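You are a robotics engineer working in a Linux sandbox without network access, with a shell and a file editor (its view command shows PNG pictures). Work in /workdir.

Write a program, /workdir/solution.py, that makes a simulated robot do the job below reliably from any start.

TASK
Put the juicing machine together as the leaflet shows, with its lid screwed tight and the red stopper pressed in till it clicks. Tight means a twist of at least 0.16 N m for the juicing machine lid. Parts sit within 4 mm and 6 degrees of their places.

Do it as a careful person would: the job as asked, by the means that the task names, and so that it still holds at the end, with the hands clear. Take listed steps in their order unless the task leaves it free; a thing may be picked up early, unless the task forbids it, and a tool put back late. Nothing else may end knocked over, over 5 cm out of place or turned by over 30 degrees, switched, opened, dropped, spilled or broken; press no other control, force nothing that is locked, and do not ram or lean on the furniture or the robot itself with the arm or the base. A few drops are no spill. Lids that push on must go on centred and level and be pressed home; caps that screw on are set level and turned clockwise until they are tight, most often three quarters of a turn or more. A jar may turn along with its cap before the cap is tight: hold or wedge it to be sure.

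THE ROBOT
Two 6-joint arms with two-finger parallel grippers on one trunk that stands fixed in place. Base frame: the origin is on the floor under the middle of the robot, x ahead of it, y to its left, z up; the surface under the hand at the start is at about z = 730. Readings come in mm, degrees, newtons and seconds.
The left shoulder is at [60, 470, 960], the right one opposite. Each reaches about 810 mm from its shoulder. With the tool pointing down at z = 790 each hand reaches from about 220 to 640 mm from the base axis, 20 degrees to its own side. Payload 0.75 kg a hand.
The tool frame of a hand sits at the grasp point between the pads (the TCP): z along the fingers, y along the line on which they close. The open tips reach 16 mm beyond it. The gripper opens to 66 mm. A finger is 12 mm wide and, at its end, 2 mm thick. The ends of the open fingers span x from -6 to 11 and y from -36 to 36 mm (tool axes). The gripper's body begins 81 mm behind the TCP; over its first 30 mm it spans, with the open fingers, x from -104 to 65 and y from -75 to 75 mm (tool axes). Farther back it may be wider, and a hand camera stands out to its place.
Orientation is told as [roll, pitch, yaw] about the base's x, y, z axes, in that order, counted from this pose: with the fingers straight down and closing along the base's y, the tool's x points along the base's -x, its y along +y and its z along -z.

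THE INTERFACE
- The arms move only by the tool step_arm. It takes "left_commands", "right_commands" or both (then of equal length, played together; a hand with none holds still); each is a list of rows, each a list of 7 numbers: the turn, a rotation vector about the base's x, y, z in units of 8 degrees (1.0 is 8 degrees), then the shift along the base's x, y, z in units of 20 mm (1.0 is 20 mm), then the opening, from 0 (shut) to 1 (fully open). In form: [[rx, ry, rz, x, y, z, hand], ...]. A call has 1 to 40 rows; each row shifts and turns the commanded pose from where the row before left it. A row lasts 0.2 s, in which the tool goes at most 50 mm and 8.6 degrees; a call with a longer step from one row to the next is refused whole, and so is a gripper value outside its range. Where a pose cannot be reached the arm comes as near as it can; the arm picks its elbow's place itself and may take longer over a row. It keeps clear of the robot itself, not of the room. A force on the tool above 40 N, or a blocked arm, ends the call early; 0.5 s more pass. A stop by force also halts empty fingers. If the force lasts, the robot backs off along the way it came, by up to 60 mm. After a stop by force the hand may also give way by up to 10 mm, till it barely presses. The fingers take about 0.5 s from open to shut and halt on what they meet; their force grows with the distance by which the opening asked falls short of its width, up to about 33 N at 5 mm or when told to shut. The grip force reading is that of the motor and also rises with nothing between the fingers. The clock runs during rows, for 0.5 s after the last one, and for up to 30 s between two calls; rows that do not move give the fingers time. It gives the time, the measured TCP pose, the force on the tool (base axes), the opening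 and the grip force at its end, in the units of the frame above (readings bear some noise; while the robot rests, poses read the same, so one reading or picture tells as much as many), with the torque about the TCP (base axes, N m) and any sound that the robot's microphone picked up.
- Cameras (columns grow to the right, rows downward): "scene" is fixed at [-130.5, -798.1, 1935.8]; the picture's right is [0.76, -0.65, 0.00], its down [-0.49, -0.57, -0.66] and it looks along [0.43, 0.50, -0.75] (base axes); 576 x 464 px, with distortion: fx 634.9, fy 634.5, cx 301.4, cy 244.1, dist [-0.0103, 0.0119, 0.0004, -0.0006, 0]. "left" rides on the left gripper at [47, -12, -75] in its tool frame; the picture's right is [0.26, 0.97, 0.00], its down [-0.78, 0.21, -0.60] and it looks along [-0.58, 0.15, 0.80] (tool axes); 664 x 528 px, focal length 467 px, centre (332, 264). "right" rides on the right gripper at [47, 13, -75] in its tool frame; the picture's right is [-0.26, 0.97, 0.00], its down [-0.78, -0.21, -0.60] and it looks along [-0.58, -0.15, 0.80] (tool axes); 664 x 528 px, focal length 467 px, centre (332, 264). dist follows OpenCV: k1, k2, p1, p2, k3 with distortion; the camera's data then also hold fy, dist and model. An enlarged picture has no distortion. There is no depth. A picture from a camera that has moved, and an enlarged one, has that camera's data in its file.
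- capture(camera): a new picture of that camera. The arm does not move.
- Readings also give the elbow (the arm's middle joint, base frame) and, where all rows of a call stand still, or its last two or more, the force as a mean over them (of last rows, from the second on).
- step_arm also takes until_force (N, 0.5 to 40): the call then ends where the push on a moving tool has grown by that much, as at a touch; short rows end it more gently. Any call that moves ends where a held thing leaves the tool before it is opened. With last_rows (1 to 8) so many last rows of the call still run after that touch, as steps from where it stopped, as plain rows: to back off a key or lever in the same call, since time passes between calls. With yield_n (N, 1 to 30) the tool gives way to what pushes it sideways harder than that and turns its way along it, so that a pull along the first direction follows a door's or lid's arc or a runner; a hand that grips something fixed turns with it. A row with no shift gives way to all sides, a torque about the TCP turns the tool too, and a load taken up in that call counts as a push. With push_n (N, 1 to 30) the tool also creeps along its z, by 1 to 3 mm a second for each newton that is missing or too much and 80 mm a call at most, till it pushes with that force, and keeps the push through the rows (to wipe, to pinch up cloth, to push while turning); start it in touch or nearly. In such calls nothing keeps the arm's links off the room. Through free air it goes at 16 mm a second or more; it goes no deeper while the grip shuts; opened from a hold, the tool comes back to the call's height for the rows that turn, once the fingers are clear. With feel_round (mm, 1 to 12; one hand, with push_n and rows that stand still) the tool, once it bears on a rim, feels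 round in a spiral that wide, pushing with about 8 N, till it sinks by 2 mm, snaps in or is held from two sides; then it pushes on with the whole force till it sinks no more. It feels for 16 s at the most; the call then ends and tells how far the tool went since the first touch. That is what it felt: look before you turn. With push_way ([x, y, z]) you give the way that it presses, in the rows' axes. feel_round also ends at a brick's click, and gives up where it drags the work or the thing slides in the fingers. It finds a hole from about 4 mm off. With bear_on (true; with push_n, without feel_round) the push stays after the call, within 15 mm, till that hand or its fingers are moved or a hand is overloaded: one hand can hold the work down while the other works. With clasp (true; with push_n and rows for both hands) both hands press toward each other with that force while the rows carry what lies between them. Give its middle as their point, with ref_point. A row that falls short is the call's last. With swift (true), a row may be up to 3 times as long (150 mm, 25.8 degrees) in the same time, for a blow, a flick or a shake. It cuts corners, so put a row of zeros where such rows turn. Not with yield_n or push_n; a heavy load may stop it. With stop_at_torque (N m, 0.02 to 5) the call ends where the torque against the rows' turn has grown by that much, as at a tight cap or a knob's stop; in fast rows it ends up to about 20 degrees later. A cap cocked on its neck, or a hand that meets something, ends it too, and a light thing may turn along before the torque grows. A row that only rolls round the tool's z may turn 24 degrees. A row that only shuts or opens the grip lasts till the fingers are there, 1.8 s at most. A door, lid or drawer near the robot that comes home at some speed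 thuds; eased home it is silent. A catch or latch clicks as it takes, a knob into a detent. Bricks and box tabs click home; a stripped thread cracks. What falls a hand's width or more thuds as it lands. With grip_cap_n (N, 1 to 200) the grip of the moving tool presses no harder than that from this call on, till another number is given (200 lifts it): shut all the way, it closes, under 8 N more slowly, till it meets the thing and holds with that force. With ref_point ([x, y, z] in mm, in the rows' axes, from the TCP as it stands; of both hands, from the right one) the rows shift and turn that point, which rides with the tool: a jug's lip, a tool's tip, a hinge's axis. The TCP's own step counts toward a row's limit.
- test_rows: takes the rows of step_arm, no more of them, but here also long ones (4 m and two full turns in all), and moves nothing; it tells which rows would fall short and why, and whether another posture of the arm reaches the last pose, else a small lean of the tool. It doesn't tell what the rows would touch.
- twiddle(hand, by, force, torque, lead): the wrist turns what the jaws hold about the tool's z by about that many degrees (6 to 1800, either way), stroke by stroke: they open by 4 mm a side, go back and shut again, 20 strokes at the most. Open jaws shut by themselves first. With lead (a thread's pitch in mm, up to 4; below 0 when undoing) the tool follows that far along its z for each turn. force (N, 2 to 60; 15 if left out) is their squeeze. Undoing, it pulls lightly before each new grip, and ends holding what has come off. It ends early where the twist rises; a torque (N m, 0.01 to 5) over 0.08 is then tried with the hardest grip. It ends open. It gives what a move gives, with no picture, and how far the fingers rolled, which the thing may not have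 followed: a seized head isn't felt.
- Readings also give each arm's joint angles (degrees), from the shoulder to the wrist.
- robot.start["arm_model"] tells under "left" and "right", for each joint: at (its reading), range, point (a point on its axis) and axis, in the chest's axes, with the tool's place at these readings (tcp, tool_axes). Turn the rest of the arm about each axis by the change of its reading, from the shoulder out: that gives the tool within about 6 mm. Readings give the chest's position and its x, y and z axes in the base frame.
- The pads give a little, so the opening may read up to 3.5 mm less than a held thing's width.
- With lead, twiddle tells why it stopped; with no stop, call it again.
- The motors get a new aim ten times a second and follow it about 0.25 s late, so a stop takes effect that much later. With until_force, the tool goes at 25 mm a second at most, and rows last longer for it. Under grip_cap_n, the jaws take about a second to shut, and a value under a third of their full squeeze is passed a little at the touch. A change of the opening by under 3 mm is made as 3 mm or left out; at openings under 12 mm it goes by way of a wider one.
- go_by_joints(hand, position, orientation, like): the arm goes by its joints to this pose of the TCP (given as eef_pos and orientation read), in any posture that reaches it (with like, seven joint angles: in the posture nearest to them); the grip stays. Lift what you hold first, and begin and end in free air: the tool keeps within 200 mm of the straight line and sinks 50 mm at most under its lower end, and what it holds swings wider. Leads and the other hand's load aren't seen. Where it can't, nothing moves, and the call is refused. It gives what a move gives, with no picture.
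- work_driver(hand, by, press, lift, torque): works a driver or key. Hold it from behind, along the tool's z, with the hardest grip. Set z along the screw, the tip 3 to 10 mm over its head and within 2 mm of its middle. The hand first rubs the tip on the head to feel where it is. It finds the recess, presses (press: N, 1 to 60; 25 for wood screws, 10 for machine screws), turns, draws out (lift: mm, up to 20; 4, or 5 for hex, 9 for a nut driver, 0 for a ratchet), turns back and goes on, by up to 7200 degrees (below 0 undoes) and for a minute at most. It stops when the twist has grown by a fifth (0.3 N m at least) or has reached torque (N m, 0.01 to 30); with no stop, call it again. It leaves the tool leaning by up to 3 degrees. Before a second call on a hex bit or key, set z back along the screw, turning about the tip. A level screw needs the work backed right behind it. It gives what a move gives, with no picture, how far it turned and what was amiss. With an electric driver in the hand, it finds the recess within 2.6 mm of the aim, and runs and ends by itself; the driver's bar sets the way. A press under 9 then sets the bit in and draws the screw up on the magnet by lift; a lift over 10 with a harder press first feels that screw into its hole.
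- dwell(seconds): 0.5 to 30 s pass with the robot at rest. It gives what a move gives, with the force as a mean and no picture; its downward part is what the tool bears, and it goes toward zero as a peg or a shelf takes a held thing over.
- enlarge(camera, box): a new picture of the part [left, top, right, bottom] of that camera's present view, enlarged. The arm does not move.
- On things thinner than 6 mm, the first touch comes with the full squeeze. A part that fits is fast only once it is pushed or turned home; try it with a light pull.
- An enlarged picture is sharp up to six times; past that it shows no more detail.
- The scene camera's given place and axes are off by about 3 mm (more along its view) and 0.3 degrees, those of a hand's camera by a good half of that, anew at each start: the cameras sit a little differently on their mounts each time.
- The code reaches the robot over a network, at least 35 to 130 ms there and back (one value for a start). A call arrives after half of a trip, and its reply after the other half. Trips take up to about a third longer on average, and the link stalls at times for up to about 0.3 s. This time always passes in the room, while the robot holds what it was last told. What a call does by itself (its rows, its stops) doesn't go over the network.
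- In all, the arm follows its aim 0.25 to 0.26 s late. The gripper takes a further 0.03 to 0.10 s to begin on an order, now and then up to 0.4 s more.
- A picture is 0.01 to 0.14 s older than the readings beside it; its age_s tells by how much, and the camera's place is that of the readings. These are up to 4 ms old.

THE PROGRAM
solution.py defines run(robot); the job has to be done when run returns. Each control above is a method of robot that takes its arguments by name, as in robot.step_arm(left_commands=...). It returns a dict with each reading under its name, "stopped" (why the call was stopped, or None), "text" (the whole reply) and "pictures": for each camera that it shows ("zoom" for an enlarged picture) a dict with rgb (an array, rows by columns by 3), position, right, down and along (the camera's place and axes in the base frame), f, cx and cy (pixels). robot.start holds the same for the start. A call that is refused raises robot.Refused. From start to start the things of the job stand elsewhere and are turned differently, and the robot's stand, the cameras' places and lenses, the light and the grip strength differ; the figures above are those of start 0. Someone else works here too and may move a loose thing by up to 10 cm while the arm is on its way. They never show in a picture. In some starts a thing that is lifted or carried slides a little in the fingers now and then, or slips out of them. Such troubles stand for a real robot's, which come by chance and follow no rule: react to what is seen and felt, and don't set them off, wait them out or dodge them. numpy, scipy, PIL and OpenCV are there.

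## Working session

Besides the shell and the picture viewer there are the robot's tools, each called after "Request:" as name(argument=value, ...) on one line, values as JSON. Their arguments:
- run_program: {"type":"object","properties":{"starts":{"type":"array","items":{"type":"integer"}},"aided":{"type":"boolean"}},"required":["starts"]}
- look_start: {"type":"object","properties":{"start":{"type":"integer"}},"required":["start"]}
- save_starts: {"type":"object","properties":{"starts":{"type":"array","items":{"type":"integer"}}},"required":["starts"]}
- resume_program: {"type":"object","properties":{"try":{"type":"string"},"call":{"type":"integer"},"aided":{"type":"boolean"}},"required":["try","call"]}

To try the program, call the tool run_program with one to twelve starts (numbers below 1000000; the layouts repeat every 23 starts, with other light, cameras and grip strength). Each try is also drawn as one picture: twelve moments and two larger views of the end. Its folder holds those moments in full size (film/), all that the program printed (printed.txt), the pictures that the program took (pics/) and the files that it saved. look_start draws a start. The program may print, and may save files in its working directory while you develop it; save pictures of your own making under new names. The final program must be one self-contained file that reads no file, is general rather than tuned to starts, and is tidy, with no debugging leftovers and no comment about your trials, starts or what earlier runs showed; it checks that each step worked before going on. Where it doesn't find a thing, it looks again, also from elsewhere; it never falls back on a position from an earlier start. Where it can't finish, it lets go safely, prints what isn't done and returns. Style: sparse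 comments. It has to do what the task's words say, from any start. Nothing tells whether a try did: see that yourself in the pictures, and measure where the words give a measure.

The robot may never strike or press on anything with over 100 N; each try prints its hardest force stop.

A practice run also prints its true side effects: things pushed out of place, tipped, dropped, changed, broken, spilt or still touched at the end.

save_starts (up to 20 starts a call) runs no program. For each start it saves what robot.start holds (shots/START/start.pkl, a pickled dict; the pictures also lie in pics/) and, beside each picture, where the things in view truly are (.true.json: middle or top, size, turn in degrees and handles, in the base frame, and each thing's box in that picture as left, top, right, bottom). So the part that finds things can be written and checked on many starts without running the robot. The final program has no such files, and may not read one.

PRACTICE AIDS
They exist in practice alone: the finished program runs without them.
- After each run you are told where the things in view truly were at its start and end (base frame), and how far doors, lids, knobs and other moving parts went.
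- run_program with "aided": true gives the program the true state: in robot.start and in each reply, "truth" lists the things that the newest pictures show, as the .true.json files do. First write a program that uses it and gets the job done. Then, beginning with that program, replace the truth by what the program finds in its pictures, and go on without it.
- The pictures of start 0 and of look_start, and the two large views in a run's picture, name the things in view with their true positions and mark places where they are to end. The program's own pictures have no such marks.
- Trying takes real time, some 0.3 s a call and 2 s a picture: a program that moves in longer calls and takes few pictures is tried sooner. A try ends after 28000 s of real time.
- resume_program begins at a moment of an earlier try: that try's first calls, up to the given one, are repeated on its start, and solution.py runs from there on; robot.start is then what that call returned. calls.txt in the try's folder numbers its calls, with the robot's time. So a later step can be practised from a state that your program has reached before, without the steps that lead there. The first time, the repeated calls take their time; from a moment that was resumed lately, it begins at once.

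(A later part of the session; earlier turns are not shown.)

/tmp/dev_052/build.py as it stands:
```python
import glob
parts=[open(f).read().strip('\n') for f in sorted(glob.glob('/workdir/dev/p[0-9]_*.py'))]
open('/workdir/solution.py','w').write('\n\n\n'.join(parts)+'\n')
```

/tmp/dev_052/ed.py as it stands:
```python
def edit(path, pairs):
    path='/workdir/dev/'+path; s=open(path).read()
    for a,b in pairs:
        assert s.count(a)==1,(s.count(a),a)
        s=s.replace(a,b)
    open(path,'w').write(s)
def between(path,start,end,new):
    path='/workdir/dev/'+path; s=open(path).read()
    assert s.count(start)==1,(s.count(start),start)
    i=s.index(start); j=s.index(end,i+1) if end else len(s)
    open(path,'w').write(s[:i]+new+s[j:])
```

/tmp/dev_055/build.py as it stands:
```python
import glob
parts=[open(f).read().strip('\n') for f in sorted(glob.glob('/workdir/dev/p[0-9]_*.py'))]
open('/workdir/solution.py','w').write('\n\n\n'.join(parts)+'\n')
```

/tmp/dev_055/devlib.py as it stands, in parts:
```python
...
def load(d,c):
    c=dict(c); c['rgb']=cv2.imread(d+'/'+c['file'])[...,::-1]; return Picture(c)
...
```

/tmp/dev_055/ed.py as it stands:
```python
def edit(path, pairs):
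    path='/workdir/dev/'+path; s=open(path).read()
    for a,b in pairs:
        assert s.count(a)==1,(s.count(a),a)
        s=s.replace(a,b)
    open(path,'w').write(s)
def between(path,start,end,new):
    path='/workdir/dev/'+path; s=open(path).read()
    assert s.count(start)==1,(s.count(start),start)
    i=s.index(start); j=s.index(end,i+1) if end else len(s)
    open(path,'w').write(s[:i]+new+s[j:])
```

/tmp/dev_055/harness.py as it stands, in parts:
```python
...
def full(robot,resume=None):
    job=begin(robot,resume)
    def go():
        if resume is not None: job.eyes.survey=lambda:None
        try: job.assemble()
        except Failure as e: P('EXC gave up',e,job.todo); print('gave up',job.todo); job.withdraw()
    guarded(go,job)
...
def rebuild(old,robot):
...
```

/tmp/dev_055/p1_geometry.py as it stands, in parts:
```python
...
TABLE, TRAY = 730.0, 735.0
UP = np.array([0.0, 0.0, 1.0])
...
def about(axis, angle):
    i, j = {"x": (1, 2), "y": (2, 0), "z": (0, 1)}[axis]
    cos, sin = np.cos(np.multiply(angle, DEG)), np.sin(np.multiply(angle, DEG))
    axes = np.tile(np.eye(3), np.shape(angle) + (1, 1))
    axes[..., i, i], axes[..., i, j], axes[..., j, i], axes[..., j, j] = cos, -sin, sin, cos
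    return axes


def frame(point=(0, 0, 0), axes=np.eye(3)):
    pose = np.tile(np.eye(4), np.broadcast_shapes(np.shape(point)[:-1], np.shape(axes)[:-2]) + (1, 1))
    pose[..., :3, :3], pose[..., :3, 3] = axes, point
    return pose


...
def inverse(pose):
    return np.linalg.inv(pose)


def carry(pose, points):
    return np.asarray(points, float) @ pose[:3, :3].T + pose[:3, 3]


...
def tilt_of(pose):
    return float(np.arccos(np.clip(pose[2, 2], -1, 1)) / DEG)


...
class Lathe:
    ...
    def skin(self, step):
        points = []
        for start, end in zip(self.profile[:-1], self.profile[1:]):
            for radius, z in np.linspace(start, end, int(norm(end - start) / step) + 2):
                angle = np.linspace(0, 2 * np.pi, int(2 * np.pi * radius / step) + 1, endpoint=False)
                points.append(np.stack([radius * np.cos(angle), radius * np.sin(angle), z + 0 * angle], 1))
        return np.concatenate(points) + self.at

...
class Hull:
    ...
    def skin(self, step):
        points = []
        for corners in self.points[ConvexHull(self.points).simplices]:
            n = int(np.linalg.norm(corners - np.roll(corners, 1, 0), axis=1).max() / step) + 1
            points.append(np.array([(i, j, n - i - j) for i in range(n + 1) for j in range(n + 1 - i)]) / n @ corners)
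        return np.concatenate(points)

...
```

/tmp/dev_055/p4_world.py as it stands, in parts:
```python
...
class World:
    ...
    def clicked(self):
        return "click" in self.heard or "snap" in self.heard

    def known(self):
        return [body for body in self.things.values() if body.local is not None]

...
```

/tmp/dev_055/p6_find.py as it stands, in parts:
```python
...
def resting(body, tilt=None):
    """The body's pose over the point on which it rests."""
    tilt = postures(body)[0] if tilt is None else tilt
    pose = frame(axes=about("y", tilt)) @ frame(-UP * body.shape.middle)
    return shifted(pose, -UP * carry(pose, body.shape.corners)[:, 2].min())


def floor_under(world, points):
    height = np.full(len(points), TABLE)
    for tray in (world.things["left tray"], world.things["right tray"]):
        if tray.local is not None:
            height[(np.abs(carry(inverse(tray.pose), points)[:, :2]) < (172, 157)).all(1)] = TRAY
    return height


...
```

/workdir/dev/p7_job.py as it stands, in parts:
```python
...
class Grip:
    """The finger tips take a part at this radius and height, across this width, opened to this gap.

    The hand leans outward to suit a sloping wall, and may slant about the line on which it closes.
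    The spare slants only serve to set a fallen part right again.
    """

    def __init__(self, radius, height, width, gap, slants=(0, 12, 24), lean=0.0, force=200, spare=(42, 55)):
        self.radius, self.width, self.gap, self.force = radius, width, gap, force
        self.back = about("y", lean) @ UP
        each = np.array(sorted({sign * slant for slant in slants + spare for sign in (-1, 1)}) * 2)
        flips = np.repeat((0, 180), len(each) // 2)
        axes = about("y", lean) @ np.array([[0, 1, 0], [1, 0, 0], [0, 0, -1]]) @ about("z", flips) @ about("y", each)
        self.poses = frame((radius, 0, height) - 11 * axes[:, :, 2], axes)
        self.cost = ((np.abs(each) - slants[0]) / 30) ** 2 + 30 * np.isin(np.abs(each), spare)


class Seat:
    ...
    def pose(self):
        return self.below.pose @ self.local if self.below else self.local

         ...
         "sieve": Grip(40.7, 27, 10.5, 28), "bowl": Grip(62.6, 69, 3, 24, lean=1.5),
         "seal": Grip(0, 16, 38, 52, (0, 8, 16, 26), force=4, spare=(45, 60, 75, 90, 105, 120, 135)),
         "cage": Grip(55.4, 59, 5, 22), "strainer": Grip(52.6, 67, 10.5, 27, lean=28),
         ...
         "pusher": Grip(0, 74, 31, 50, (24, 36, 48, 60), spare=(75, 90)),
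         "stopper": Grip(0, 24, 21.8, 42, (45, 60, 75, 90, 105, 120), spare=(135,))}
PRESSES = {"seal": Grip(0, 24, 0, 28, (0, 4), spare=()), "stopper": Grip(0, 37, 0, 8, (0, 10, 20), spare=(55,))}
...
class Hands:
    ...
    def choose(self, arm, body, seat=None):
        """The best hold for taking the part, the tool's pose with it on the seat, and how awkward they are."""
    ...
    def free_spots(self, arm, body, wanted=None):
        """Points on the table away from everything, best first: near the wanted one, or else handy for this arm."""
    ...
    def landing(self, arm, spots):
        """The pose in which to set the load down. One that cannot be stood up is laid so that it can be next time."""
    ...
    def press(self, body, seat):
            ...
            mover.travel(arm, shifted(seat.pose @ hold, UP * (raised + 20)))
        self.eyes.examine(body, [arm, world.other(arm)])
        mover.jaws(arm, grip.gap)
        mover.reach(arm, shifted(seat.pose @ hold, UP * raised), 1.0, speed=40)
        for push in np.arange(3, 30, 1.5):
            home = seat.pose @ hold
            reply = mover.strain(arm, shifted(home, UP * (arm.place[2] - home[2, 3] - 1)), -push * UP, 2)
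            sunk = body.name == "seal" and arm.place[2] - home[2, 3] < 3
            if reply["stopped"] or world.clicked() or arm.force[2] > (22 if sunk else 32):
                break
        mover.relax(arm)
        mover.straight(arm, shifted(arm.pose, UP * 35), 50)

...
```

```bash
cd /workdir/dev; python3 - <<'E'
from ed import *
edit('p7_job.py',[
("""    The spare slants only serve to set a fallen part right again.
""","""    The spare slants only serve to set a fallen part right again; one that is upside down is taken lower on its body.
"""),
("""        self.poses = frame((radius, 0, height) - 11 * axes[:, :, 2], axes)
""","""        heights = height - 6 * (np.abs(each) > 120)
        self.poses = frame((radius, 0, 0) + heights[:, None] * UP - 11 * axes[:, :, 2], axes)
"""),
("spare=(45, 60, 75, 90, 105, 120, 135))","spare=(45, 60, 75, 90, 105, 120, 135, 165))"),
("(45, 60, 75, 90, 105, 120), spare=(135,))","(45, 60, 75, 90, 105, 120), spare=(135, 165))"),
])
E
cat > /tmp/h5.py <<'E'
import sys; sys.path.insert(0,'/workdir/dev')
from replay import *
n0,old=pickle.load(open('/workdir/runs/055_start120/ck_end.pkl','rb')); job=harness.rebuild(old,None); w=job.world
b=w.things['seal']; print(b.place,tilt_of(b.pose),w.things['base'].place)
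for arm in w.arms.values():
    hold,_,c=job.hands.choose(arm,b); print(arm.name,c,(b.pose@hold)[:3,2])
    if np.isfinite(c):
        keep=b.pose; b.parent=arm; b.local=inverse(hold); arm.load=b
        p=job.hands.landing(arm,job.hands.free_spots(arm,b)); print('  lands',p[:3,3],tilt_of(p),(p@hold)[:3,2])
        b.parent=None; b.local=keep; arm.load=None
rng=np.random.default_rng(0)
for name,tilt in (('seal',180),('seal',88),('stopper',180),('stopper',90)):
    b=w.things[name]; keep=b.local; ok=0; n=0; bad=[]
    others=np.concatenate([carry(o.pose,o.shape.skin(5.)) for o in w.known() if o is not b]); others=others[others[:,2]>TRAY+2]
    tree=cKDTree(others[:,:2])
    while n<40:
        p=np.array([rng.uniform(230,560),rng.uniform(-450,450),0])
        d=tree.query(p[:2])[0]
        if d<b.shape.radius+3: continue
        p[2]=floor_under(w,p[None])[0]; n+=1
        b.local=frame(p,about('z',rng.uniform(0,360)))@resting(b,tilt)
        c=[job.hands.choose(a,b)[2] for a in w.arms.values()]
        if np.isfinite(min(c)): ok+=1
        else: bad.append((p[:2].round().tolist(),round(d)))
    b.local=keep; print(name,tilt,ok,n,bad)
E
python3 /tmp/h5.py
```

```text
[342.5  -34.35 749.76] 177.9928125884672 [540.99  61.35 730.09]
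left 57.75921174806574 [ 0.67 -0.29 -0.69]
  lands [284.24 305.54 748.41] 88.0 [-0.02  0.73 -0.68]
right 55.42315778026861 [-0.25  0.63 -0.73]
  lands [ 284.24 -305.54  748.41] 88.0 [-0.05 -0.74 -0.67]
seal 180 40 40 []
seal 88 38 40 [([483.0, 374.0], 24), ([479.0, 372.0], 25)]
stopper 180 40 40 []
stopper 90 37 40 [([478.0, -204.0], 16), ([554.0, -64.0], 35), ([553.0, -72.0], 30)]
```

```bash
cd /workdir; cat dev/sol_full.py; cat > solution.py <<'E'
"""practice only"""
import sys; sys.path.insert(0,'/workdir/dev')
from harness import *
def run(robot): full(robot,'/workdir/runs/055_start120/ck_end.pkl')
E
```

```text
import sys; sys.path.insert(0,'/workdir/dev')
from harness import *
def run(robot):
    full(robot)
```

Request:
resume_program(try="055_start120", call=53, aided=true)

```text
start 120: the program crashed; ended at 240 s after 96 calls; force stops 0; side effects: none; picture: runs/056_start120/film.png
truly, at the start (base frame, mm): juicing machine base middle [503.0, 58.0, 823.0], turned -90.0 degrees; pulp cup middle [520.0, -365.0, 782.0], turned -90.0 degrees; juice beaker middle [520.0, -165.0, 782.0], turned -90.0 degrees; froth sieve middle [401.0, -317.0, 750.0], turned -71.0 degrees; juicing bowl middle [618.0, 463.0, 777.0], turned -96.0 degrees; shaft seal middle [544.0, -287.0, 744.0], turned -76.0 degrees; wiper cage middle [645.0, -190.0, 766.0], turned -90.0 degrees; strainer basket middle [645.0, -340.0, 772.0], turned -90.0 degrees; juicing auger middle [506.0, 318.0, 775.0], turned -96.0 degrees; feed hopper middle [631.0, 305.0, 757.0], turned -96.0 degrees; food pusher middle [406.0, 349.0, 780.0], turned -96.0 degrees; juicing machine lid middle [454.0, 488.0, 775.0], turned -96.0 degrees; spout stopper middle [302.0, -183.0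, 741.0], turned 169.0 degrees; juicing machine fittings tray middle [545.0, -265.0, 734.0], turned -90.0 degrees
truly, at the end (base frame, mm): juicing machine base middle [324.0, 46.0, 823.0], turned -101.0 degrees; pulp cup middle [520.0, -365.0, 782.0], turned -90.0 degrees; juice beaker middle [520.0, -165.0, 782.0], turned -90.0 degrees; froth sieve middle [401.0, -317.0, 750.0], turned -71.0 degrees; juicing bowl middle [618.0, 463.0, 777.0], turned -96.0 degrees; shaft seal middle [284.0, 312.0, 748.0], turned -5.0 degrees; wiper cage middle [645.0, -190.0, 766.0], turned -90.0 degrees; strainer basket middle [645.0, -340.0, 772.0], turned -90.0 degrees; juicing auger middle [506.0, 318.0, 775.0], turned -96.0 degrees; feed hopper middle [631.0, 305.0, 757.0], turned -96.0 degrees; food pusher middle [406.0, 349.0, 780.0], turned -96.0 degrees; juicing machine lid middle [454.0, 488.0, 775.0], turned -96.0 degrees; juicing machine fittings tray middle [545.0, -265.0, 734.0], turned -90.0 degrees
AttributeError 'NoneType' object has no attribute 'Refused'
Traceback (most recent call last):
  File "solution.py", line 4, in run
    def run(robot): full(robot,'/workdir/runs/055_start120/ck_end.pkl')
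                    ~~~~^^^^^^^^^^^^^^^^^^^^^^^^^^^^^^^^^^^^^^^^^^^^^^^
  File "/workdir/dev/harness.py", line 78, in full
    guarded(go,job)
    ~~~~~~~^^^^^^^^
  File "/workdir/dev/harness.py", line 109, in guarded
    if job: checkpoint(job,'end')
            ~~~~~~~~~~^^^^^^^^^^^
  File "/workdir/dev/harness.py", line 81, in checkpoint
    pickle.dump((SPY.n0+len(SPY.calls),job),open('ck_%s.pkl'%tag,'wb')); w.robot,job.mover.robot,w.lenses,w.picture=keep
    ~~~~~~~~~~~^^^^^^^^^^^^^^^^^^^^^^^^^^^^^^^^^^^^^^^^^^^^^^^^^^^^^^^^
AttributeError: Can't get local object 'full.<locals>.go.<locals>.<lambda>'
```

```bash
cd /workdir; grep -n "survey=lambda" dev/harness.py; sed -i 's/if resume is not None: job.eyes.survey=lambda:None/if resume is not None: Eyes.survey=lambda s:None/' dev/harness.py; grep -n "survey=lambda" dev/harness.py; cat solution.py; grep -n "upside down\|heights = " dev/p7_job.py; grep -v "look\|reach\|nudge" runs/056_start120/log.txt | cut -c1-200 | head -40
```

```text
75:        if resume is not None: job.eyes.survey=lambda:None
75:        if resume is not None: Eyes.survey=lambda s:None
"""practice only"""
import sys; sys.path.insert(0,'/workdir/dev')
from harness import *
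def run(robot): full(robot,'/workdir/runs/055_start120/ck_end.pkl')
7:    The spare slants only serve to set a fallen part right again; one that is upside down is taken lower on its body.
16:        heights = height - 6 * (np.abs(each) > 120)
 111 #53 INSTALL cup
 111 #53  MAKE_ROOM
 111 #53  INSPECT left seal
 116 #56   refind seal True [342.6 -35.4 749.2] tilt 178 | true [343.0, -39.0, 739.0] 180
 116 #56  MOVE seal left
 116 #56  choose seal cost inf z at pick [ 0.11 -0.27 -0.96] put [-0.1  -0.24  0.97] [286. 318. 729.]
 116 #56  choose seal cost 59.8 z at pick [-0.1  -0.72 -0.69]
 120 #57  PICK left seal
 120 #57  APPROACH left seal
 124 #60   free seal 0.60 in base [-198.8  -96.2] z 18.9 | true in base [-197.5  -97. ] z [ 0. 19.] tilt 180 yaw 143
 126 #61    jaws 52 -> 52.1 0.0
 127 #64   free seal 0.48 in base [-198.8  -96.4] z 18.8 | true in base [-197.5  -97. ] z [ 0. 19.] tilt 180 yaw 143
 143 #72    jaws 0 -> 49.7 3.0
 143 #72 SAY setback: the fingers missed the seal pick:295 < move:585 < make_room:568 < place_base:559 < install:712 < next_part:777 < attempt:766
 146 #74    jaws 66.0 -> 65.6 0.1
 148 #75 INSTALL cup
 148 #75  MAKE_ROOM
 148 #75  INSPECT left seal
 153 #78   refind seal True [341.3 -35.5 749.2] tilt 178 | true [342.0, -39.0, 739.0] 180
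 153 #78  MOVE seal left
 153 #78  choose seal cost inf z at pick [ 0.2  -0.21 -0.96] put [-0.18 -0.18  0.97] [287. 317. 729.]
 153 #78  choose seal cost 59.5 z at pick [-0.   -0.72 -0.69]
 158 #79  PICK left seal
 158 #79  APPROACH left seal
 164 #82   free seal 0.55 in base [-200.2  -96.5] z 19.0 | true in base [-198.5  -97. ] z [ 0. 19.] tilt 180 yaw 143
 165 #83    jaws 52 -> 51.6 0.0
 166 #86   free seal 0.58 in base [-200.1  -96.7] z 19.1 | true in base [-198.5  -97. ] z [ 0. 19.] tilt 180 yaw 143
 172 #89    jaws 0 -> 36.5 3.0
 174 #92   held seal 0.59 in base [-199.6  -95.9] z 46.9 F [ 3.  -2.6 -3.7] | true in base [-198.5  -96. ] z [28. 48.] tilt 180 yaw 143
 174 #92  SET_ASIDE left
 180 #95   held seal 0.63 in base [-260.9  253.6] z 52.0 F [ 0.8 -1.5  1.2] | true in base [-261.5  251. ] z [25. 79.] tilt 87 yaw 83
 190 #102  RELEASE left
 191 #103    jaws 52 -> 51.8 0.1
 192 #104 PULL_BASE left
 195 #105    jaws 66.0 -> 65.9 0.0
 199 #107  APPROACH left base
 203 #110   free base 0.49 in base [-38.2  -0. ] z 0.0 | true in base [-37.5   0. ] z [  0. 186.] tilt 0 yaw 0
 205 #111    jaws 26 -> 25.9 0.1
 207 #115   free base 0.48 in base [-38.2  -0. ] z 0.0 | true in base [-37.5   0. ] z [  0. 186.] tilt 0 yaw 0
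 210 #117    jaws 0 -> 7.3 32.9
```

```bash
cd /workdir; sed -n 14,26p runs/056_start120/log.txt | cut -c1-200; python3 - <<'E'
import pickle
c=pickle.load(open('/workdir/runs/056_start120/calls.pkl','rb'))
for i,(k,a,r) in enumerate(c[8:38],62):
    if k=='step_arm': print(i,r['time'],len(a.get('left_commands',[])),r['left_eef_pos'],r['left_force'],r['left_finger_gap'])
E
tail -5 runs/056_start120/log.txt | cut -c1-250
```

```text
 126 #61    jaws 52 -> 52.1 0.0
 127 #62    reach left [ 0.5  0.6 -0.4] [-0.1 -0.2 -0.5]
 127 #63     look left base:21 sieve:69 seal:44 stopp:62 right:32
 127 #64     look scene base:45 seal:48 right:55
 127 #64   free seal 0.48 in base [-198.8  -96.4] z 18.8 | true in base [-197.5  -97. ] z [ 0. 19.] tilt 180 yaw 143
 137 #71    reach left [-0.6  1.1 -2.3] [ 0.6 -0.  -1. ]
 143 #72    jaws 0 -> 49.7 3.0
 143 #72 SAY setback: the fingers missed the seal pick:295 < move:585 < make_room:568 < place_base:559 < install:712 < next_part:777 < attempt:766
 146 #74    !! step_arm None ["left hand out of reach, approached as far as the arm can: row 1 (row 1: the arm can't take that pose from this posture; short by 0.0 mm and 3.0 degrees)"]
 146 #74    jaws 66.0 -> 65.6 0.1
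 148 #75 INSTALL cup
 148 #75  MAKE_ROOM
 148 #75  INSPECT left seal
 238 #146    jaws 26 -> 26.2 0.1
 240 #148     look right beake:87 bowl:50 auger:59 lid:35 hoppe:66 pushe:24 left:36 right:38 base:41
 240 #149     look scene base:50 beake:51 cup:51 sieve:63 cage:56 strai:64 auger:51 pushe:52 left:52 right:56
 240 #149   free base 0.50 in base [-38.2   0. ] z 0.0 | true in base [-37.5  -0. ] z [  0. 186.] tilt 0 yaw 0
 240 #149 EXC AttributeError 'NoneType' object has no attribute 'Refused' attempt:768 < <genexpr>:773 < persist:773 < assemble:788Traceback (most recent call last):
  File "<stdin>", line 2, in <module>
FileNotFoundError: [Errno 2] No such file or directory: '/workdir/runs/056_start120/calls.pkl'
```

```bash
cd /workdir; sed -i 's/heights = height - 6 \* (np.abs(each) > 120)/heights = height - 9 * (np.abs(each) > 120)/' dev/p7_job.py; grep -n "heights = " dev/p7_job.py; python3 /tmp/h5.py; cat solution.py
```

```text
16:        heights = height - 9 * (np.abs(each) > 120)
[342.5  -34.35 749.76] 177.9928125884672 [540.99  61.35 730.09]
left 53.729320009581635 [ 0.67 -0.29 -0.69]
  lands [284.24 305.54 748.41] 88.0 [-0.02  0.73 -0.68]
right 53.046103840364104 [-0.25  0.63 -0.73]
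  lands [ 284.24 -305.54  748.41] 88.0 [-0.05 -0.74 -0.67]
seal 180 39 40 [([466.0, -300.0], 22)]
seal 88 38 40 [([483.0, 374.0], 24), ([479.0, 372.0], 25)]
stopper 180 40 40 []
stopper 90 37 40 [([478.0, -204.0], 16), ([554.0, -64.0], 35), ([553.0, -72.0], 30)]
"""practice only"""
import sys; sys.path.insert(0,'/workdir/dev')
from harness import *
def run(robot): full(robot,'/workdir/runs/055_start120/ck_end.pkl')
```

Request:
resume_program(try="055_start120", call=53, aided=true)

```text
start 120: the program ran to its end; ended at 1068 s after 856 calls; force stops 1, the hardest at 47 N; side effects: none; picture: runs/057_start120/film.png
truly, at the start (base frame, mm): juicing machine base middle [503.0, 58.0, 823.0], turned -90.0 degrees; pulp cup middle [520.0, -365.0, 782.0], turned -90.0 degrees; juice beaker middle [520.0, -165.0, 782.0], turned -90.0 degrees; froth sieve middle [401.0, -317.0, 750.0], turned -71.0 degrees; juicing bowl middle [618.0, 463.0, 777.0], turned -96.0 degrees; shaft seal middle [544.0, -287.0, 744.0], turned -76.0 degrees; wiper cage middle [645.0, -190.0, 766.0], turned -90.0 degrees; strainer basket middle [645.0, -340.0, 772.0], turned -90.0 degrees; juicing auger middle [506.0, 318.0, 775.0], turned -96.0 degrees; feed hopper middle [631.0, 305.0, 757.0], turned -96.0 degrees; food pusher middle [406.0, 349.0, 780.0], turned -96.0 degrees; juicing machine lid middle [454.0, 488.0, 775.0], turned -96.0 degrees; spout stopper middle [302.0, -183.0, 741.0], turned 169.0 degrees; juicing machine fittings tray middle [545.0, -265.0, 734.0], turned -90.0 degrees
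truly, at the end (base frame, mm): juicing machine base middle [332.0, 43.0, 823.0], turned -94.0 degrees; pulp cup middle [273.0, 119.0, 789.0], turned 106.0 degrees; juice beaker middle [263.0, -23.0, 788.0], turned -66.0 degrees; froth sieve middle [263.0, -21.0, 825.0], turned -112.0 degrees; juicing bowl middle [353.0, 43.0, 912.0], turned -95.0 degrees; feed hopper middle [371.0, 42.0, 1031.0], turned -159.0 degrees; food pusher middle [371.0, 42.0, 1022.0], turned 155.0 degrees; juicing machine lid middle [372.0, 41.0, 985.0], turned -88.0 degrees; spout stopper middle [276.0, -12.0, 898.0], turned -77.0 degrees
```

```bash
cd /workdir; python3 dev/build.py; grep -n "SAY\|!!\|TRUTH\|MOVE\|EXC" runs/057_start120/log.txt | cut -c1-260 | head -50; cat dev/S.sh; cat dev/V.py
```

```text
6: 116 #56  MOVE seal left
118: 253 #168   TRUTH cup: true in base [-101.7   71.7] z [ 11. 106.] tilt 0 yaw -160;
170: 302 #213   TRUTH beaker: true in base [-101.7  -70.7] z [ 11. 106.] tilt 0 yaw 30;
227: 354 #266   TRUTH sieve: true in base [-101.9  -68.7] z [ 80. 111.] tilt 0 yaw -18;
282: 411 #316   TRUTH bowl: true in base [-16.5   0.5] z [140. 225.] tilt 0 yaw 0;
290: 417 #320  MOVE seal left
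403: 542 #427    !! step_arm stopped in row 3 (left hand): the force on the tool passed its limit at 47 N (the readings are from after the stop); the commanded pose is now the measured one []
432: 565 #453   TRUTH seal: true in base [2.5 0.8] z [140. 159.] tilt 0 yaw -164;
501: 629 #514   TRUTH cage: true in base [ 1.7 -1.3] z [145. 207.] tilt 0 yaw 63;
573: 702 #584   TRUTH strainer: true in base [1.5 0.7] z [145. 219.] tilt 0 yaw -59;
634: 761 #636   TRUTH auger: true in base [1.5 0.7] z [159. 239.] tilt 0 yaw -4;
704: 846 #699    !! step_arm stopped in row 9 (left hand): the torque grew by the amount asked; the commanded pose is now the measured one []
715: 858 #708   TRUTH lid: true in base [ 1.6 -0.3] z [214. 295.] tilt 0 yaw 5;
770: 903 #753   TRUTH hopper: true in base [2.5 0.8] z [279. 323.] tilt 0 yaw -66;
858: 980 #836   TRUTH pusher: true in base [1.5 0.7] z [247. 337.] tilt 0 yaw -112;
927:1053 #897    !! step_arm None ['heard: snap']
934:1056 #902   TRUTH stopper: true in base [-89.5 -58.8] z [152. 184.] tilt 0 yaw 17;
#!/bin/bash
# S.sh run : steps' times and setbacks for each start
for d in /workdir/runs/$1_start*; do echo "== $(basename $d) $(tail -1 $d/log.txt | cut -d' ' -f3-)"

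grep -E "SAY|EXC|!!" $d/log.txt | grep -v -E "heard: snap|torque grew|SAY.*arm was stopped" | sed 's/  */ /g;s/setback: //;s/; the commanded.*//;s/ < persist.*//;s/step_arm //' | cut -c1-${3:-150} | head -${2:-4}; done
"""V.py runs... : verdict from the logs of aided runs"""
import sys,glob,re
Z=dict(cup=11,beaker=11,sieve=80,bowl=140,seal=140,cage=145,strainer=145,auger=160,lid=214,hopper=279,pusher=247,stopper=152)
for run in sys.argv[1:]:
  for d in sorted(glob.glob('/workdir/runs/%s_start*'%run)):
    t=open(d+'/log.txt').read(); bad=[]
    for n,z in Z.items():
        m=re.findall(r'TRUTH %s: true(\S*) in base \[(.*?)\] z \[ *(\S+) .*?tilt (\d+)'%n,t)
        if not m: bad.append(n+'?'); continue
        old,xy,zz,tilt=m[-1]
        if abs(float(zz)-z)>1.1 or int(tilt)>2 or old: bad.append('%s%s z%s t%s'%(n,old,zz,tilt))
    tz=[float(x) for x in re.findall(r'roll \(2, 1.*?z \S+ (\S+) ',t)]
    F=max([float(x) for x in re.findall(r'strain .* (\S+?) *\]\n',t)] or [0])
    print(d.split('/')[-1],'snap' if 'heard: snap' in t else 'NO SNAP','torque',tz[-1:],'maxF',F,bad or 'ok')
```

```bash
cd /workdir; sed -n 283,432p runs/057_start120/log.txt | grep -v " look " | cut -c1-190
```

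```text
 411 #316 CHECKPOINT bowl
 411 #316 INSTALL seal
 411 #316  INSPECT left seal
 413 #317    jaws 66.0 -> 65.6 0.0
 417 #320   refind seal True [283.7 305.9 747.8] tilt 89 | true [283.0, 313.0, 748.0] 90
 417 #320  choose seal cost inf z at pick [0.09 0.96 0.27] put [0.25 0.06 0.97] [368.  43. 866.]
 417 #320  MOVE seal left
 417 #320  choose seal cost 36.1 z at pick [-0.06 -0.7  -0.72] put [-0.03  0.71 -0.71] [285. 307. 754.]
 425 #321  PICK left seal
 425 #321  APPROACH left seal
 430 #324   free seal 0.59 in base [-105.   265.6] z 18.6 | true in base [-105.2  265.9] z [-5. 42.] tilt 90 yaw 89
 432 #325    jaws 52 -> 51.6 0.1
 433 #326    reach left [ 0.4 -0.5  0.1] [-0.3 -0.  -0.2]
 433 #328   free seal 0.60 in base [-105.   265.6] z 18.6 | true in base [-105.2  265.9] z [-5. 42.] tilt 90 yaw 89
 437 #330    reach left [ 0.9 -0.   0.8] [ 0.2 -0.2  0.2]
 439 #331    jaws 0 -> 35.4 3.8
 441 #334   held seal 0.61 in base [-103.2  264.9] z 49.4 F [ 2.3  0.  -3.3] | true in base [-103.2  265.1] z [27. 73.] tilt 90 yaw 90
 441 #334  SET_ASIDE left
 448 #337   held seal 0.75 in base [-108.4  261. ] z 27.1 F [-0.2 -0.5  0.9] | true in base [-108.9  260.7] z [26. 46.] tilt 1 yaw 104
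 450 #338    reach left [ 1.5 -0.8  0.8] [ 0.4  0.1 -0. ]
 451 #339    nudge left z 29.7 [-0.6  0.6 -0.1] [0.5 0.3 0.1] [ 0.2 -1.1  2. ]
 452 #340    nudge left z 27.3 [ 0.7 -0.9 -0.7] [0.1 0.  0.1] [-0.8  0.7  2.1]
 453 #341    nudge left z 24.6 [ 1.2 -1.4 -1. ] [-0.2 -0.2  0.1] [-3.   2.9  8.6]
 454 #342    nudge left z 21.9 [ 1.1 -1.  -1.3] [ 0.  -0.2  0.2] [-3.1  0.4  7.7]
 455 #343  RELEASE left
 456 #344    jaws 52 -> 52.4 0.1
 458 #345  INSPECT left seal
 459 #346    jaws 66.0 -> 65.9 0.1
 465 #349   refind seal True [283.6 317.1 729.8] tilt 1 | true [282.0, 314.0, 740.0] 0
 465 #349  choose seal cost 8.7 z at pick [-0.01 -0.   -1.  ] put [ 0. -0. -1.] [371.  44. 897.]
 465 #349  WATCH right seal
 471 #351  PICK left seal
 471 #351  APPROACH left seal
 474 #354   free seal 0.81 in base [-105.8  267.6] z 0.7 | true in base [-106.3  266.9] z [ 0. 19.] tilt 0 yaw 105
 476 #355    jaws 52 -> 52.1 0.1
 477 #356    reach left [ 0.9 -0.2 -0.7] [-0.3 -0.1  0.1]
 477 #358   free seal 0.76 in base [-105.9  267.6] z 0.7 | true in base [-106.3  266.9] z [ 0. 19.] tilt 0 yaw 105
 480 #360    reach left [-0.6  0.2  0.5] [ 0.7  0.9 -0.1]
 482 #361    jaws 0 -> 34.8 4.3
 484 #364   held seal 0.66 in base [-105.2  268.7] z 30.9 F [-1.   0.5 -3. ] | true in base [-105.4  268.9] z [30. 49.] tilt 0 yaw 105
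 484 #364  LOWER left
 490 #368   held seal 0.64 in base [-7.1  8.2] z 240.5 off 11.1 z 100.5 tilt 1.6 F [-4.5  5.  -0.9] | true in base [-5.1  9.3] z [240. 260.] tilt 1 yaw -165
 493 #370    reach left [0.5 1.5 0.7] [0.2 0.3 0.1]
 498 #373    reach left [ 1.3  0.1 -0.4] [ 0.2 -0.4  0.1]
 498 #376   held seal 0.56 in base [-0.7  0.4] z 188.1 off 0.9 z 48.1 tilt 0.9 F [-3.2  4.  -2.3] | true in base [1.5 0.7] z [188. 208.] tilt 1 yaw -164
 500 #378    reach left [0.3 0.1 0.1] [ 0.2 -0.1 -0.2]
 502 #379    nudge left z 207.2 [-0.7 -0.8  0.1] [ 0.2  0.  -0.1] [ 2.1 -2.7  0.1]
 502 #380    nudge left z 203.1 [-0.5 -1.   1.1] [ 0.2  0.  -0.1] [ 1.1 -2.1  0.9]
 504 #381    nudge left z 200.3 [ 0.8  0.3 -0.2] [ 0.6 -0.4  0.5] [ 1.3 -2.   1.8]
 504 #382    nudge left z 198.5 [-1.3 -0.8 -1.4] [0.2 0.5 0.1] [ 0.8 -1.   0.5]
 506 #383    nudge left z 195.2 [-0.7  0.1 -1.1] [ 0.5  0.3 -0.4] [-0.5  1.   0.3]
 506 #384    nudge left z 192.1 [-0.5  0.1 -1. ] [ 0.7  0.3 -0.3] [ 1.8 -1.7  1.4]
 508 #385    nudge left z 188.2 [ 0.  -0.6 -0.1] [ 0.7  0.3 -0.3] [ 2.2 -1.8  1.2]
 509 #389   held seal 0.73 in base [1.3 0.6] z 163.3 off 1.4 z 23.3 tilt 1.1 F [ 2.7 -4.4  0. ] | true in base [3.5 0.9] z [163. 183.] tilt 1 yaw -164
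 509 #389    reach left [-1.2 -0.8 -0.2] [ 1.   0.3 -0.3]
 509 #392   held seal 0.70 in base [1.2 0.6] z 163.4 off 1.4 z 23.4 tilt 1.2 F [ 2.7 -4.4  0. ] | true in base [3.5 0.9] z [163. 183.] tilt 1 yaw -164
 513 #395    reach left [-0.2  0.1  0.6] [ 0.2 -0.4 -0.2]
 514 #396    nudge left z 183.4 [-1.   0.7 -2. ] [0.  0.2 0.1] [ 0.5 -0.7  1.7]
 515 #397    nudge left z 181.3 [-0.8  1.4 -2.8] [0.  0.2 0.2] [ 0.4 -1.2  5.3]
 516 #398    nudge left z 181.1 [-0.7  1.4 -5.6] [0.  0.2 0.2] [-0.4  0.8  4.4]
 517 #402   held seal 0.70 in base [ 2.  -1.1] z 156.8 off 2.3 z 16.8 tilt 0.7 F [-0.7  1.2 -0.7] | true in base [ 3.6 -0.1] z [156. 176.] tilt 1 yaw -164
 517 #402  RELEASE left
 519 #403    jaws 52 -> 52.4 0.0
 521 #404  LOCATE seal
 521 #407   free seal 0.68 in base [ 2.2 -0.9] z 155.3 off 2.2 z 15.3 tilt 1.5 | true in base [ 3.6 -0.1] z [154. 175.] tilt 2 yaw -164
 521 #407  PRESS seal
 521 #407  WATCH right seal
 523 #412   free seal 0.70 in base [ 2.2 -0.9] z 155.3 off 2.1 z 15.3 tilt 1.7 | true in base [ 3.6 -0.1] z [154. 175.] tilt 2 yaw -164
 525 #413    jaws 28 -> 28.6 0.1
 528 #415    reach left [-0.6  0.   0.9] [ 0.1 -0.1 -0.1]
 529 #416    strain -3.0 z 193.0 [-0.1 -0.9] [0.5 0.2 1.5]
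 530 #417    strain -4.5 z 189.5 [ 0.  -1.3] [-1.8  2.5  3.1]
 532 #418    strain -6.0 z 189.4 [-0.2 -1.3] [ 0.4  0.2 15.9]
 533 #419    strain -7.5 z 189.4 [-0.2 -1.2] [ 0.6  0.  17.3]
 534 #420    strain -9.0 z 189.3 [-0.3 -1.3] [-0.4  0.8 19.5]
 535 #421    strain -10.5 z 189.1 [-0.  -1.1] [-4.7  5.1 20.5]
 536 #422    strain -12.0 z 189.2 [ 0.2 -1.1] [-5.   6.6 21.4]
 537 #423    strain -13.5 z 189.0 [ 0.3 -1. ] [-2.4  2.7 29.1]
 539 #424    strain -15.0 z 188.9 [ 0.4 -1. ] [-1.   2.8 29.6]
 540 #425    strain -16.5 z 188.8 [ 0.6 -0.9] [-6.2  6.8 26.8]
 541 #426    strain -18.0 z 175.3 [ 0.9 -2. ] [ 0.5 -1.2 21.3]
 542 #427    !! step_arm stopped in row 3 (left hand): the force on the tool passed its limit at 47 N (the readings are from after the stop); the commanded pose is now the measured one []
 542 #427    strain -19.5 z 175.2 [ 1. -2.] [-0.9  0.8 -0.4]
 545 #429  LOCATE seal
 545 #432   free seal 0.75 in base [0.4 0. ] z 140.4 off 0.4 z 0.4 tilt 0.2 | true in base [2.5 0.8] z [140. 159.] tilt 0 yaw -164
 545 #432  PRESS seal
 545 #432  WATCH right seal
 545 #436   free seal 0.74 in base [0.4 0. ] z 140.4 off 0.4 z 0.4 tilt 0.2 | true in base [2.5 0.8] z [140. 159.] tilt 0 yaw -164
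 548 #437    jaws 28 -> 28.6 0.1
 552 #440    reach left [0.  0.1 0.3] [-0.4 -0.3  0.3]
 553 #441    strain -3.0 z 177.0 [-0.7  0.5] [ 1.2 -1.9 -0.1]
 554 #442    strain -4.5 z 175.1 [-0.8  0.2] [ 2.  -3.1  8.3]
 556 #443    strain -6.0 z 175.1 [-0.8  0.1] [-2.4  3.4  6.7]
 557 #444    strain -7.5 z 175.0 [-0.9  0.2] [ 0.8 -0.6 12.8]
 558 #445    strain -9.0 z 175.0 [-0.9  0.2] [-3.   5.3 13.4]
 559 #446    strain -10.5 z 175.0 [-0.9  0.2] [-2.8  4.3 16.3]
 560 #447    strain -12.0 z 174.9 [-1.1  0.2] [-4.2  5.7 17.1]
 562 #448    strain -13.5 z 174.9 [-1.3  0.3] [-1.2  2.5 25.4]
 565 #450  LOCATE seal
 565 #453   free seal 0.78 in base [0.4 0. ] z 140.2 off 0.4 z 0.2 tilt 0.1 | true in base [2.5 0.8] z [140. 159.] tilt 0 yaw -164
 565 #453   TRUTH seal: true in base [2.5 0.8] z [140. 159.] tilt 0 yaw -164;
```

```bash
cd /workdir/dev; python3 - <<'E'
from ed import *
edit('p7_job.py',[("""            if reply["stopped"] or world.clicked() or arm.force[2] > (22 if sunk else 32):
""","""            if reply["stopped"] or world.clicked() or arm.force[2] > (22 if sunk else 32) or sunk and push >= 15:
""")])
E
cd ..; bash dev/S.sh 055 6 170; n=$(grep -n "SAY" runs/055_start127/log.txt | head -1 | cut -d: -f1); sed -n "$((n-30)),$((n+75))p" runs/055_start127/log.txt | grep -v " look " | cut -c1-180
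```

```text
== 055_start106 #815 cpu 99 mem 330
== 055_start111 #770 cpu 95 mem 346
== 055_start120 #53 cpu 44 mem 346
 68 #36 !! stopped in row 33 (right hand): the held thing left the tool
 77 #42 SAY no way to hold the seal move:580 < make_room:567 < place_base:558 < install:711 < next_part:776 < attempt:765
 84 #45 SAY no way to hold the seal move:580 < make_room:567 < place_base:558 < install:711 < next_part:776 < attempt:765
 84 #47 SAY no way to hold the seal move:580 < make_room:567 < place_base:558 < install:711 < next_part:776 < attempt:765
 84 #49 SAY no way to hold the seal move:580 < make_room:567 < place_base:558 < install:711 < next_part:776 < attempt:765
 84 #51 SAY no way to hold the seal move:580 < make_room:567 < place_base:558 < install:711 < next_part:776 < attempt:765
== 055_start121 #823 cpu 99 mem 344
 826 #750 SAY the stopper is not where it was approach:280 < pick:291 < bring:650 < install:714 < next_part:776 < attempt:765
== 055_start122 #852 cpu 100 mem 347
== 055_start123 #815 cpu 94 mem 330
== 055_start124 #863 cpu 99 mem 345
 388 #359 SAY the seal is not seated install:719 < next_part:776 < attempt:765
== 055_start125 #831 cpu 102 mem 335
 210 #174 SAY the sieve is not where it was approach:284 < pick:291 < bring:650 < install:714 < next_part:776 < attempt:765
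== 055_start126 cpu 107 mem 351
== 055_start127 cpu 116 mem 348
 219 #157 SAY the right hand meets something reach:218 < lower:361 < bring:651 < install:714 < next_part:776 < attempt:765
 289 #213 SAY the cup is not seated install:719 < next_part:776 < attempt:765
 301 #228 SAY lost hold or sight of the cup check_hold:313 < pick:298 < bring:650 < install:714 < next_part:776 < attempt:765
 840 #724 SAY the lid is not where it was approach:280 < pick:291 < bring:650 < install:714 < next_part:776 < attempt:765
 173 #124   refind cup True [ 544.5 -373.7  735. ] tilt 0 | true [543.0, -376.0, 782.0] 0
 173 #124  choose cup cost 0.0 z at pick [-0.05 -0.05 -1.  ] put [ 0.03  0.06 -1.  ] [252.  80. 834.]
 173 #124  WATCH left cup
 175 #125    jaws 66.0 -> 66.0 0.1
 181 #127  PICK right cup
 181 #127  APPROACH right cup
 186 #130   free cup 0.77 in base [ 182.  -409.5] z 7.9 | true in base [ 193.  -405.5] z [  5. 100.] tilt 0 yaw 6
 188 #131    jaws 24 -> 24.4 0.1
 192 #135    reach right [-1.1 -0.6 -0.8] [-0.2  0.2 -0.2]
 192 #137   free cup 0.75 in base [ 182.1 -409.5] z 7.9 | true in base [ 193.  -405.5] z [  5. 100.] tilt 0 yaw 6
 196 #139    reach right [-0.4  0.9  0.1] [-0.2  0.2  0.3]
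 197 #140    jaws 0 -> 1.3 27.9
 199 #143   held cup 0.63 in base [ 182.1 -412.1] z 35.1 F [ 0.6  0.3 -3.1] | true in base [ 193.2 -408.5] z [ 31. 128.] tilt 1 yaw 12
 199 #143  LOWER right
 210 #148   held cup 0.53 in base [-104.5   58.2] z 41.6 off 14.6 z 30.6 tilt 2.5 F [-2.  -6.4 -0.9] | true in base [-107.7   59.4] z [ 25. 127.] tilt 3 yaw -153
 217 #153    reach right [0.1 0.3 2.6] [ 0.  -0.1  0.4]
 217 #156   held cup 0.57 in base [-102.    69.1] z 15.4 off 4.3 z 4.4 tilt 2.0 F [ -6.1 -18.1  25.8] | true in base [-103.4   73.6] z [ 10. 111.] tilt 4 yaw -154
 219 #157 SAY setback: the right hand meets something reach:218 < lower:361 < bring:651 < install:714 < next_part:776 < attempt:765
 220 #158  SET_ASIDE right
 231 #162   held cup 0.78 in base [ -52.6 -399.5] z 12.0 F [ 2.7  1.6 -2.5] | true in base [ -41.4 -402.8] z [  6. 105.] tilt 2 yaw 33
 235 #164    reach right [0.4 1.3 0.7] [ 0.3 -0.4 -0.2]
 236 #165    nudge right z 103.2 [-2.   0.1 -1.3] [-0.2  0.8  0.1] [1.3 0.6 1.8]
 237 #166    nudge right z 100.9 [-1.3 -0.4 -2.1] [-0.2  0.4  0. ] [-0.5 -0.9  7.2]
 238 #167    nudge right z 100.4 [-1.7 -1.3 -4.6] [-0.5  0.6  0.1] [-2.9 -0.8 16.4]
 239 #168    nudge right z 100.3 [-2.5 -3.5 -7.5] [-0.3  1.1  0. ] [-5.1  0.4 23.7]
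 240 #169  RELEASE right
 241 #170    jaws 24 -> 24.4 0.1
 243 #171 INSTALL cup
 243 #171  INSPECT right cup
 245 #172    jaws 66.0 -> 66.0 0.0
 250 #174   refind cup True [ 319. -362.  730.] tilt 0 | true [317.0, -364.0, 778.0] 0
 250 #174  choose cup cost 0.1 z at pick [ 0.06  0.03 -1.  ] put [ 0.02  0.07 -1.  ] [262.  76. 834.]
 250 #174  WATCH left cup
 250 #175  PICK right cup
 250 #175  APPROACH right cup
 256 #178   free cup 0.81 in base [ -43.  -404.7] z 0.4 | true in base [ -33.3 -405.3] z [ 0. 95.] tilt 0 yaw 35
 257 #179    jaws 24 -> 24.4 0.1
 259 #180    reach right [-1.1 -0.2 -1. ] [-0.   0.4 -0.4]
 259 #182   free cup 0.77 in base [ -42.9 -404.7] z 0.4 | true in base [ -33.3 -405.3] z [ 0. 95.] tilt 0 yaw 35
 261 #183    reach right [ 0.  -0.9  0.3] [-0.  -0.4  0.2]
 262 #184    jaws 0 -> 1.7 27.7
 264 #187   held cup 0.71 in base [ -44.4 -405.8] z 30.4 F [-0.6  0.1 -3.4] | true in base [ -35.3 -405.4] z [ 30. 126.] tilt 0 yaw 38
 264 #187  LOWER right
 271 #191   held cup 0.40 in base [-107.8   55.8] z 29.7 off 18.4 z 18.8 tilt 1.8 F [-1.7 -6.8 -1.1] | true in base [-108.5   55.4] z [ 28. 126.] tilt 1 yaw 88
 275 #193    reach right [ 0.3  0.6 -0.2] [ 0.2  0.  -0.2]
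 275 #196   held cup 0.77 in base [-104.3   71.2] z 22.2 off 1.9 z 11.2 tilt 0.2 F [-0.1 -1.2  0.3] | true in base [-104.3   70.6] z [ 22. 117.] tilt 0 yaw 88
 280 #200    reach right [0.1 0.8 0.4] [ 0.1  0.3 -0. ]
 281 #201    nudge right z 110.9 [ 0.4 -0.5 -3.2] [-0.3  0.1  0.1] [0.8 0.2 0.7]
 282 #202    nudge right z 107.3 [ 0.4 -0.8 -2.6] [-0.5  0.3 -0.1] [0.  2.2 0. ]
 283 #203    nudge right z 103.8 [-0.1  0.2 -2.1] [-0.   0.5 -0.2] [-2.2 -7.4  1. ]
 284 #204    nudge right z 103.6 [-0.7 -1.6 -4.9] [-0.9  0.4 -0. ] [1.7 4.3 8.8]
 285 #208   held cup 0.44 in base [-102.4   74.2] z 12.0 off 2.8 z 1.0 tilt 0.5 F [ 1.3  4.  -0.6] | true in base [-102.4   72.7] z [ 11. 108.] tilt 1 yaw 88
 285 #208  RELEASE right
 287 #209    jaws 24 -> 23.8 0.1
 289 #210  LOCATE cup
 289 #213   free cup 0.71 in base [-101.9   74.5] z 11.3 off 3.6 z 0.3 tilt 1.1 | true in base [-102.4   73.7] z [ 11. 106.] tilt 0 yaw 87
 289 #213 SAY setback: the cup is not seated install:719 < next_part:776 < attempt:765
 289 #213 INSTALL cup
 289 #213  choose cup cost 0.0 z at pick [ 0.02  0.08 -1.  ] put [ 0.02  0.07 -1.  ] [262.  76. 834.]
 289 #213  WATCH left cup
 289 #214  PICK right cup
 289 #214  APPROACH right cup
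 292 #217   free cup 0.50 in base [-102.    74.5] z 11.4 off 3.6 z 0.4 tilt 1.1 | true in base [-102.4   73.7] z [ 11. 106.] tilt 0 yaw 87
 294 #218    jaws 24 -> 23.8 0.0
 296 #219    reach right [-0.9 -0.5 -0.6] [ 0.1  0.2 -0.1]
 296 #221   free cup 0.64 in base [-102.    74.4] z 11.4 off 3.5 z 0.4 tilt 1.1 | true in base [-102.4   73.7] z [ 11. 106.] tilt 0 yaw 87
```

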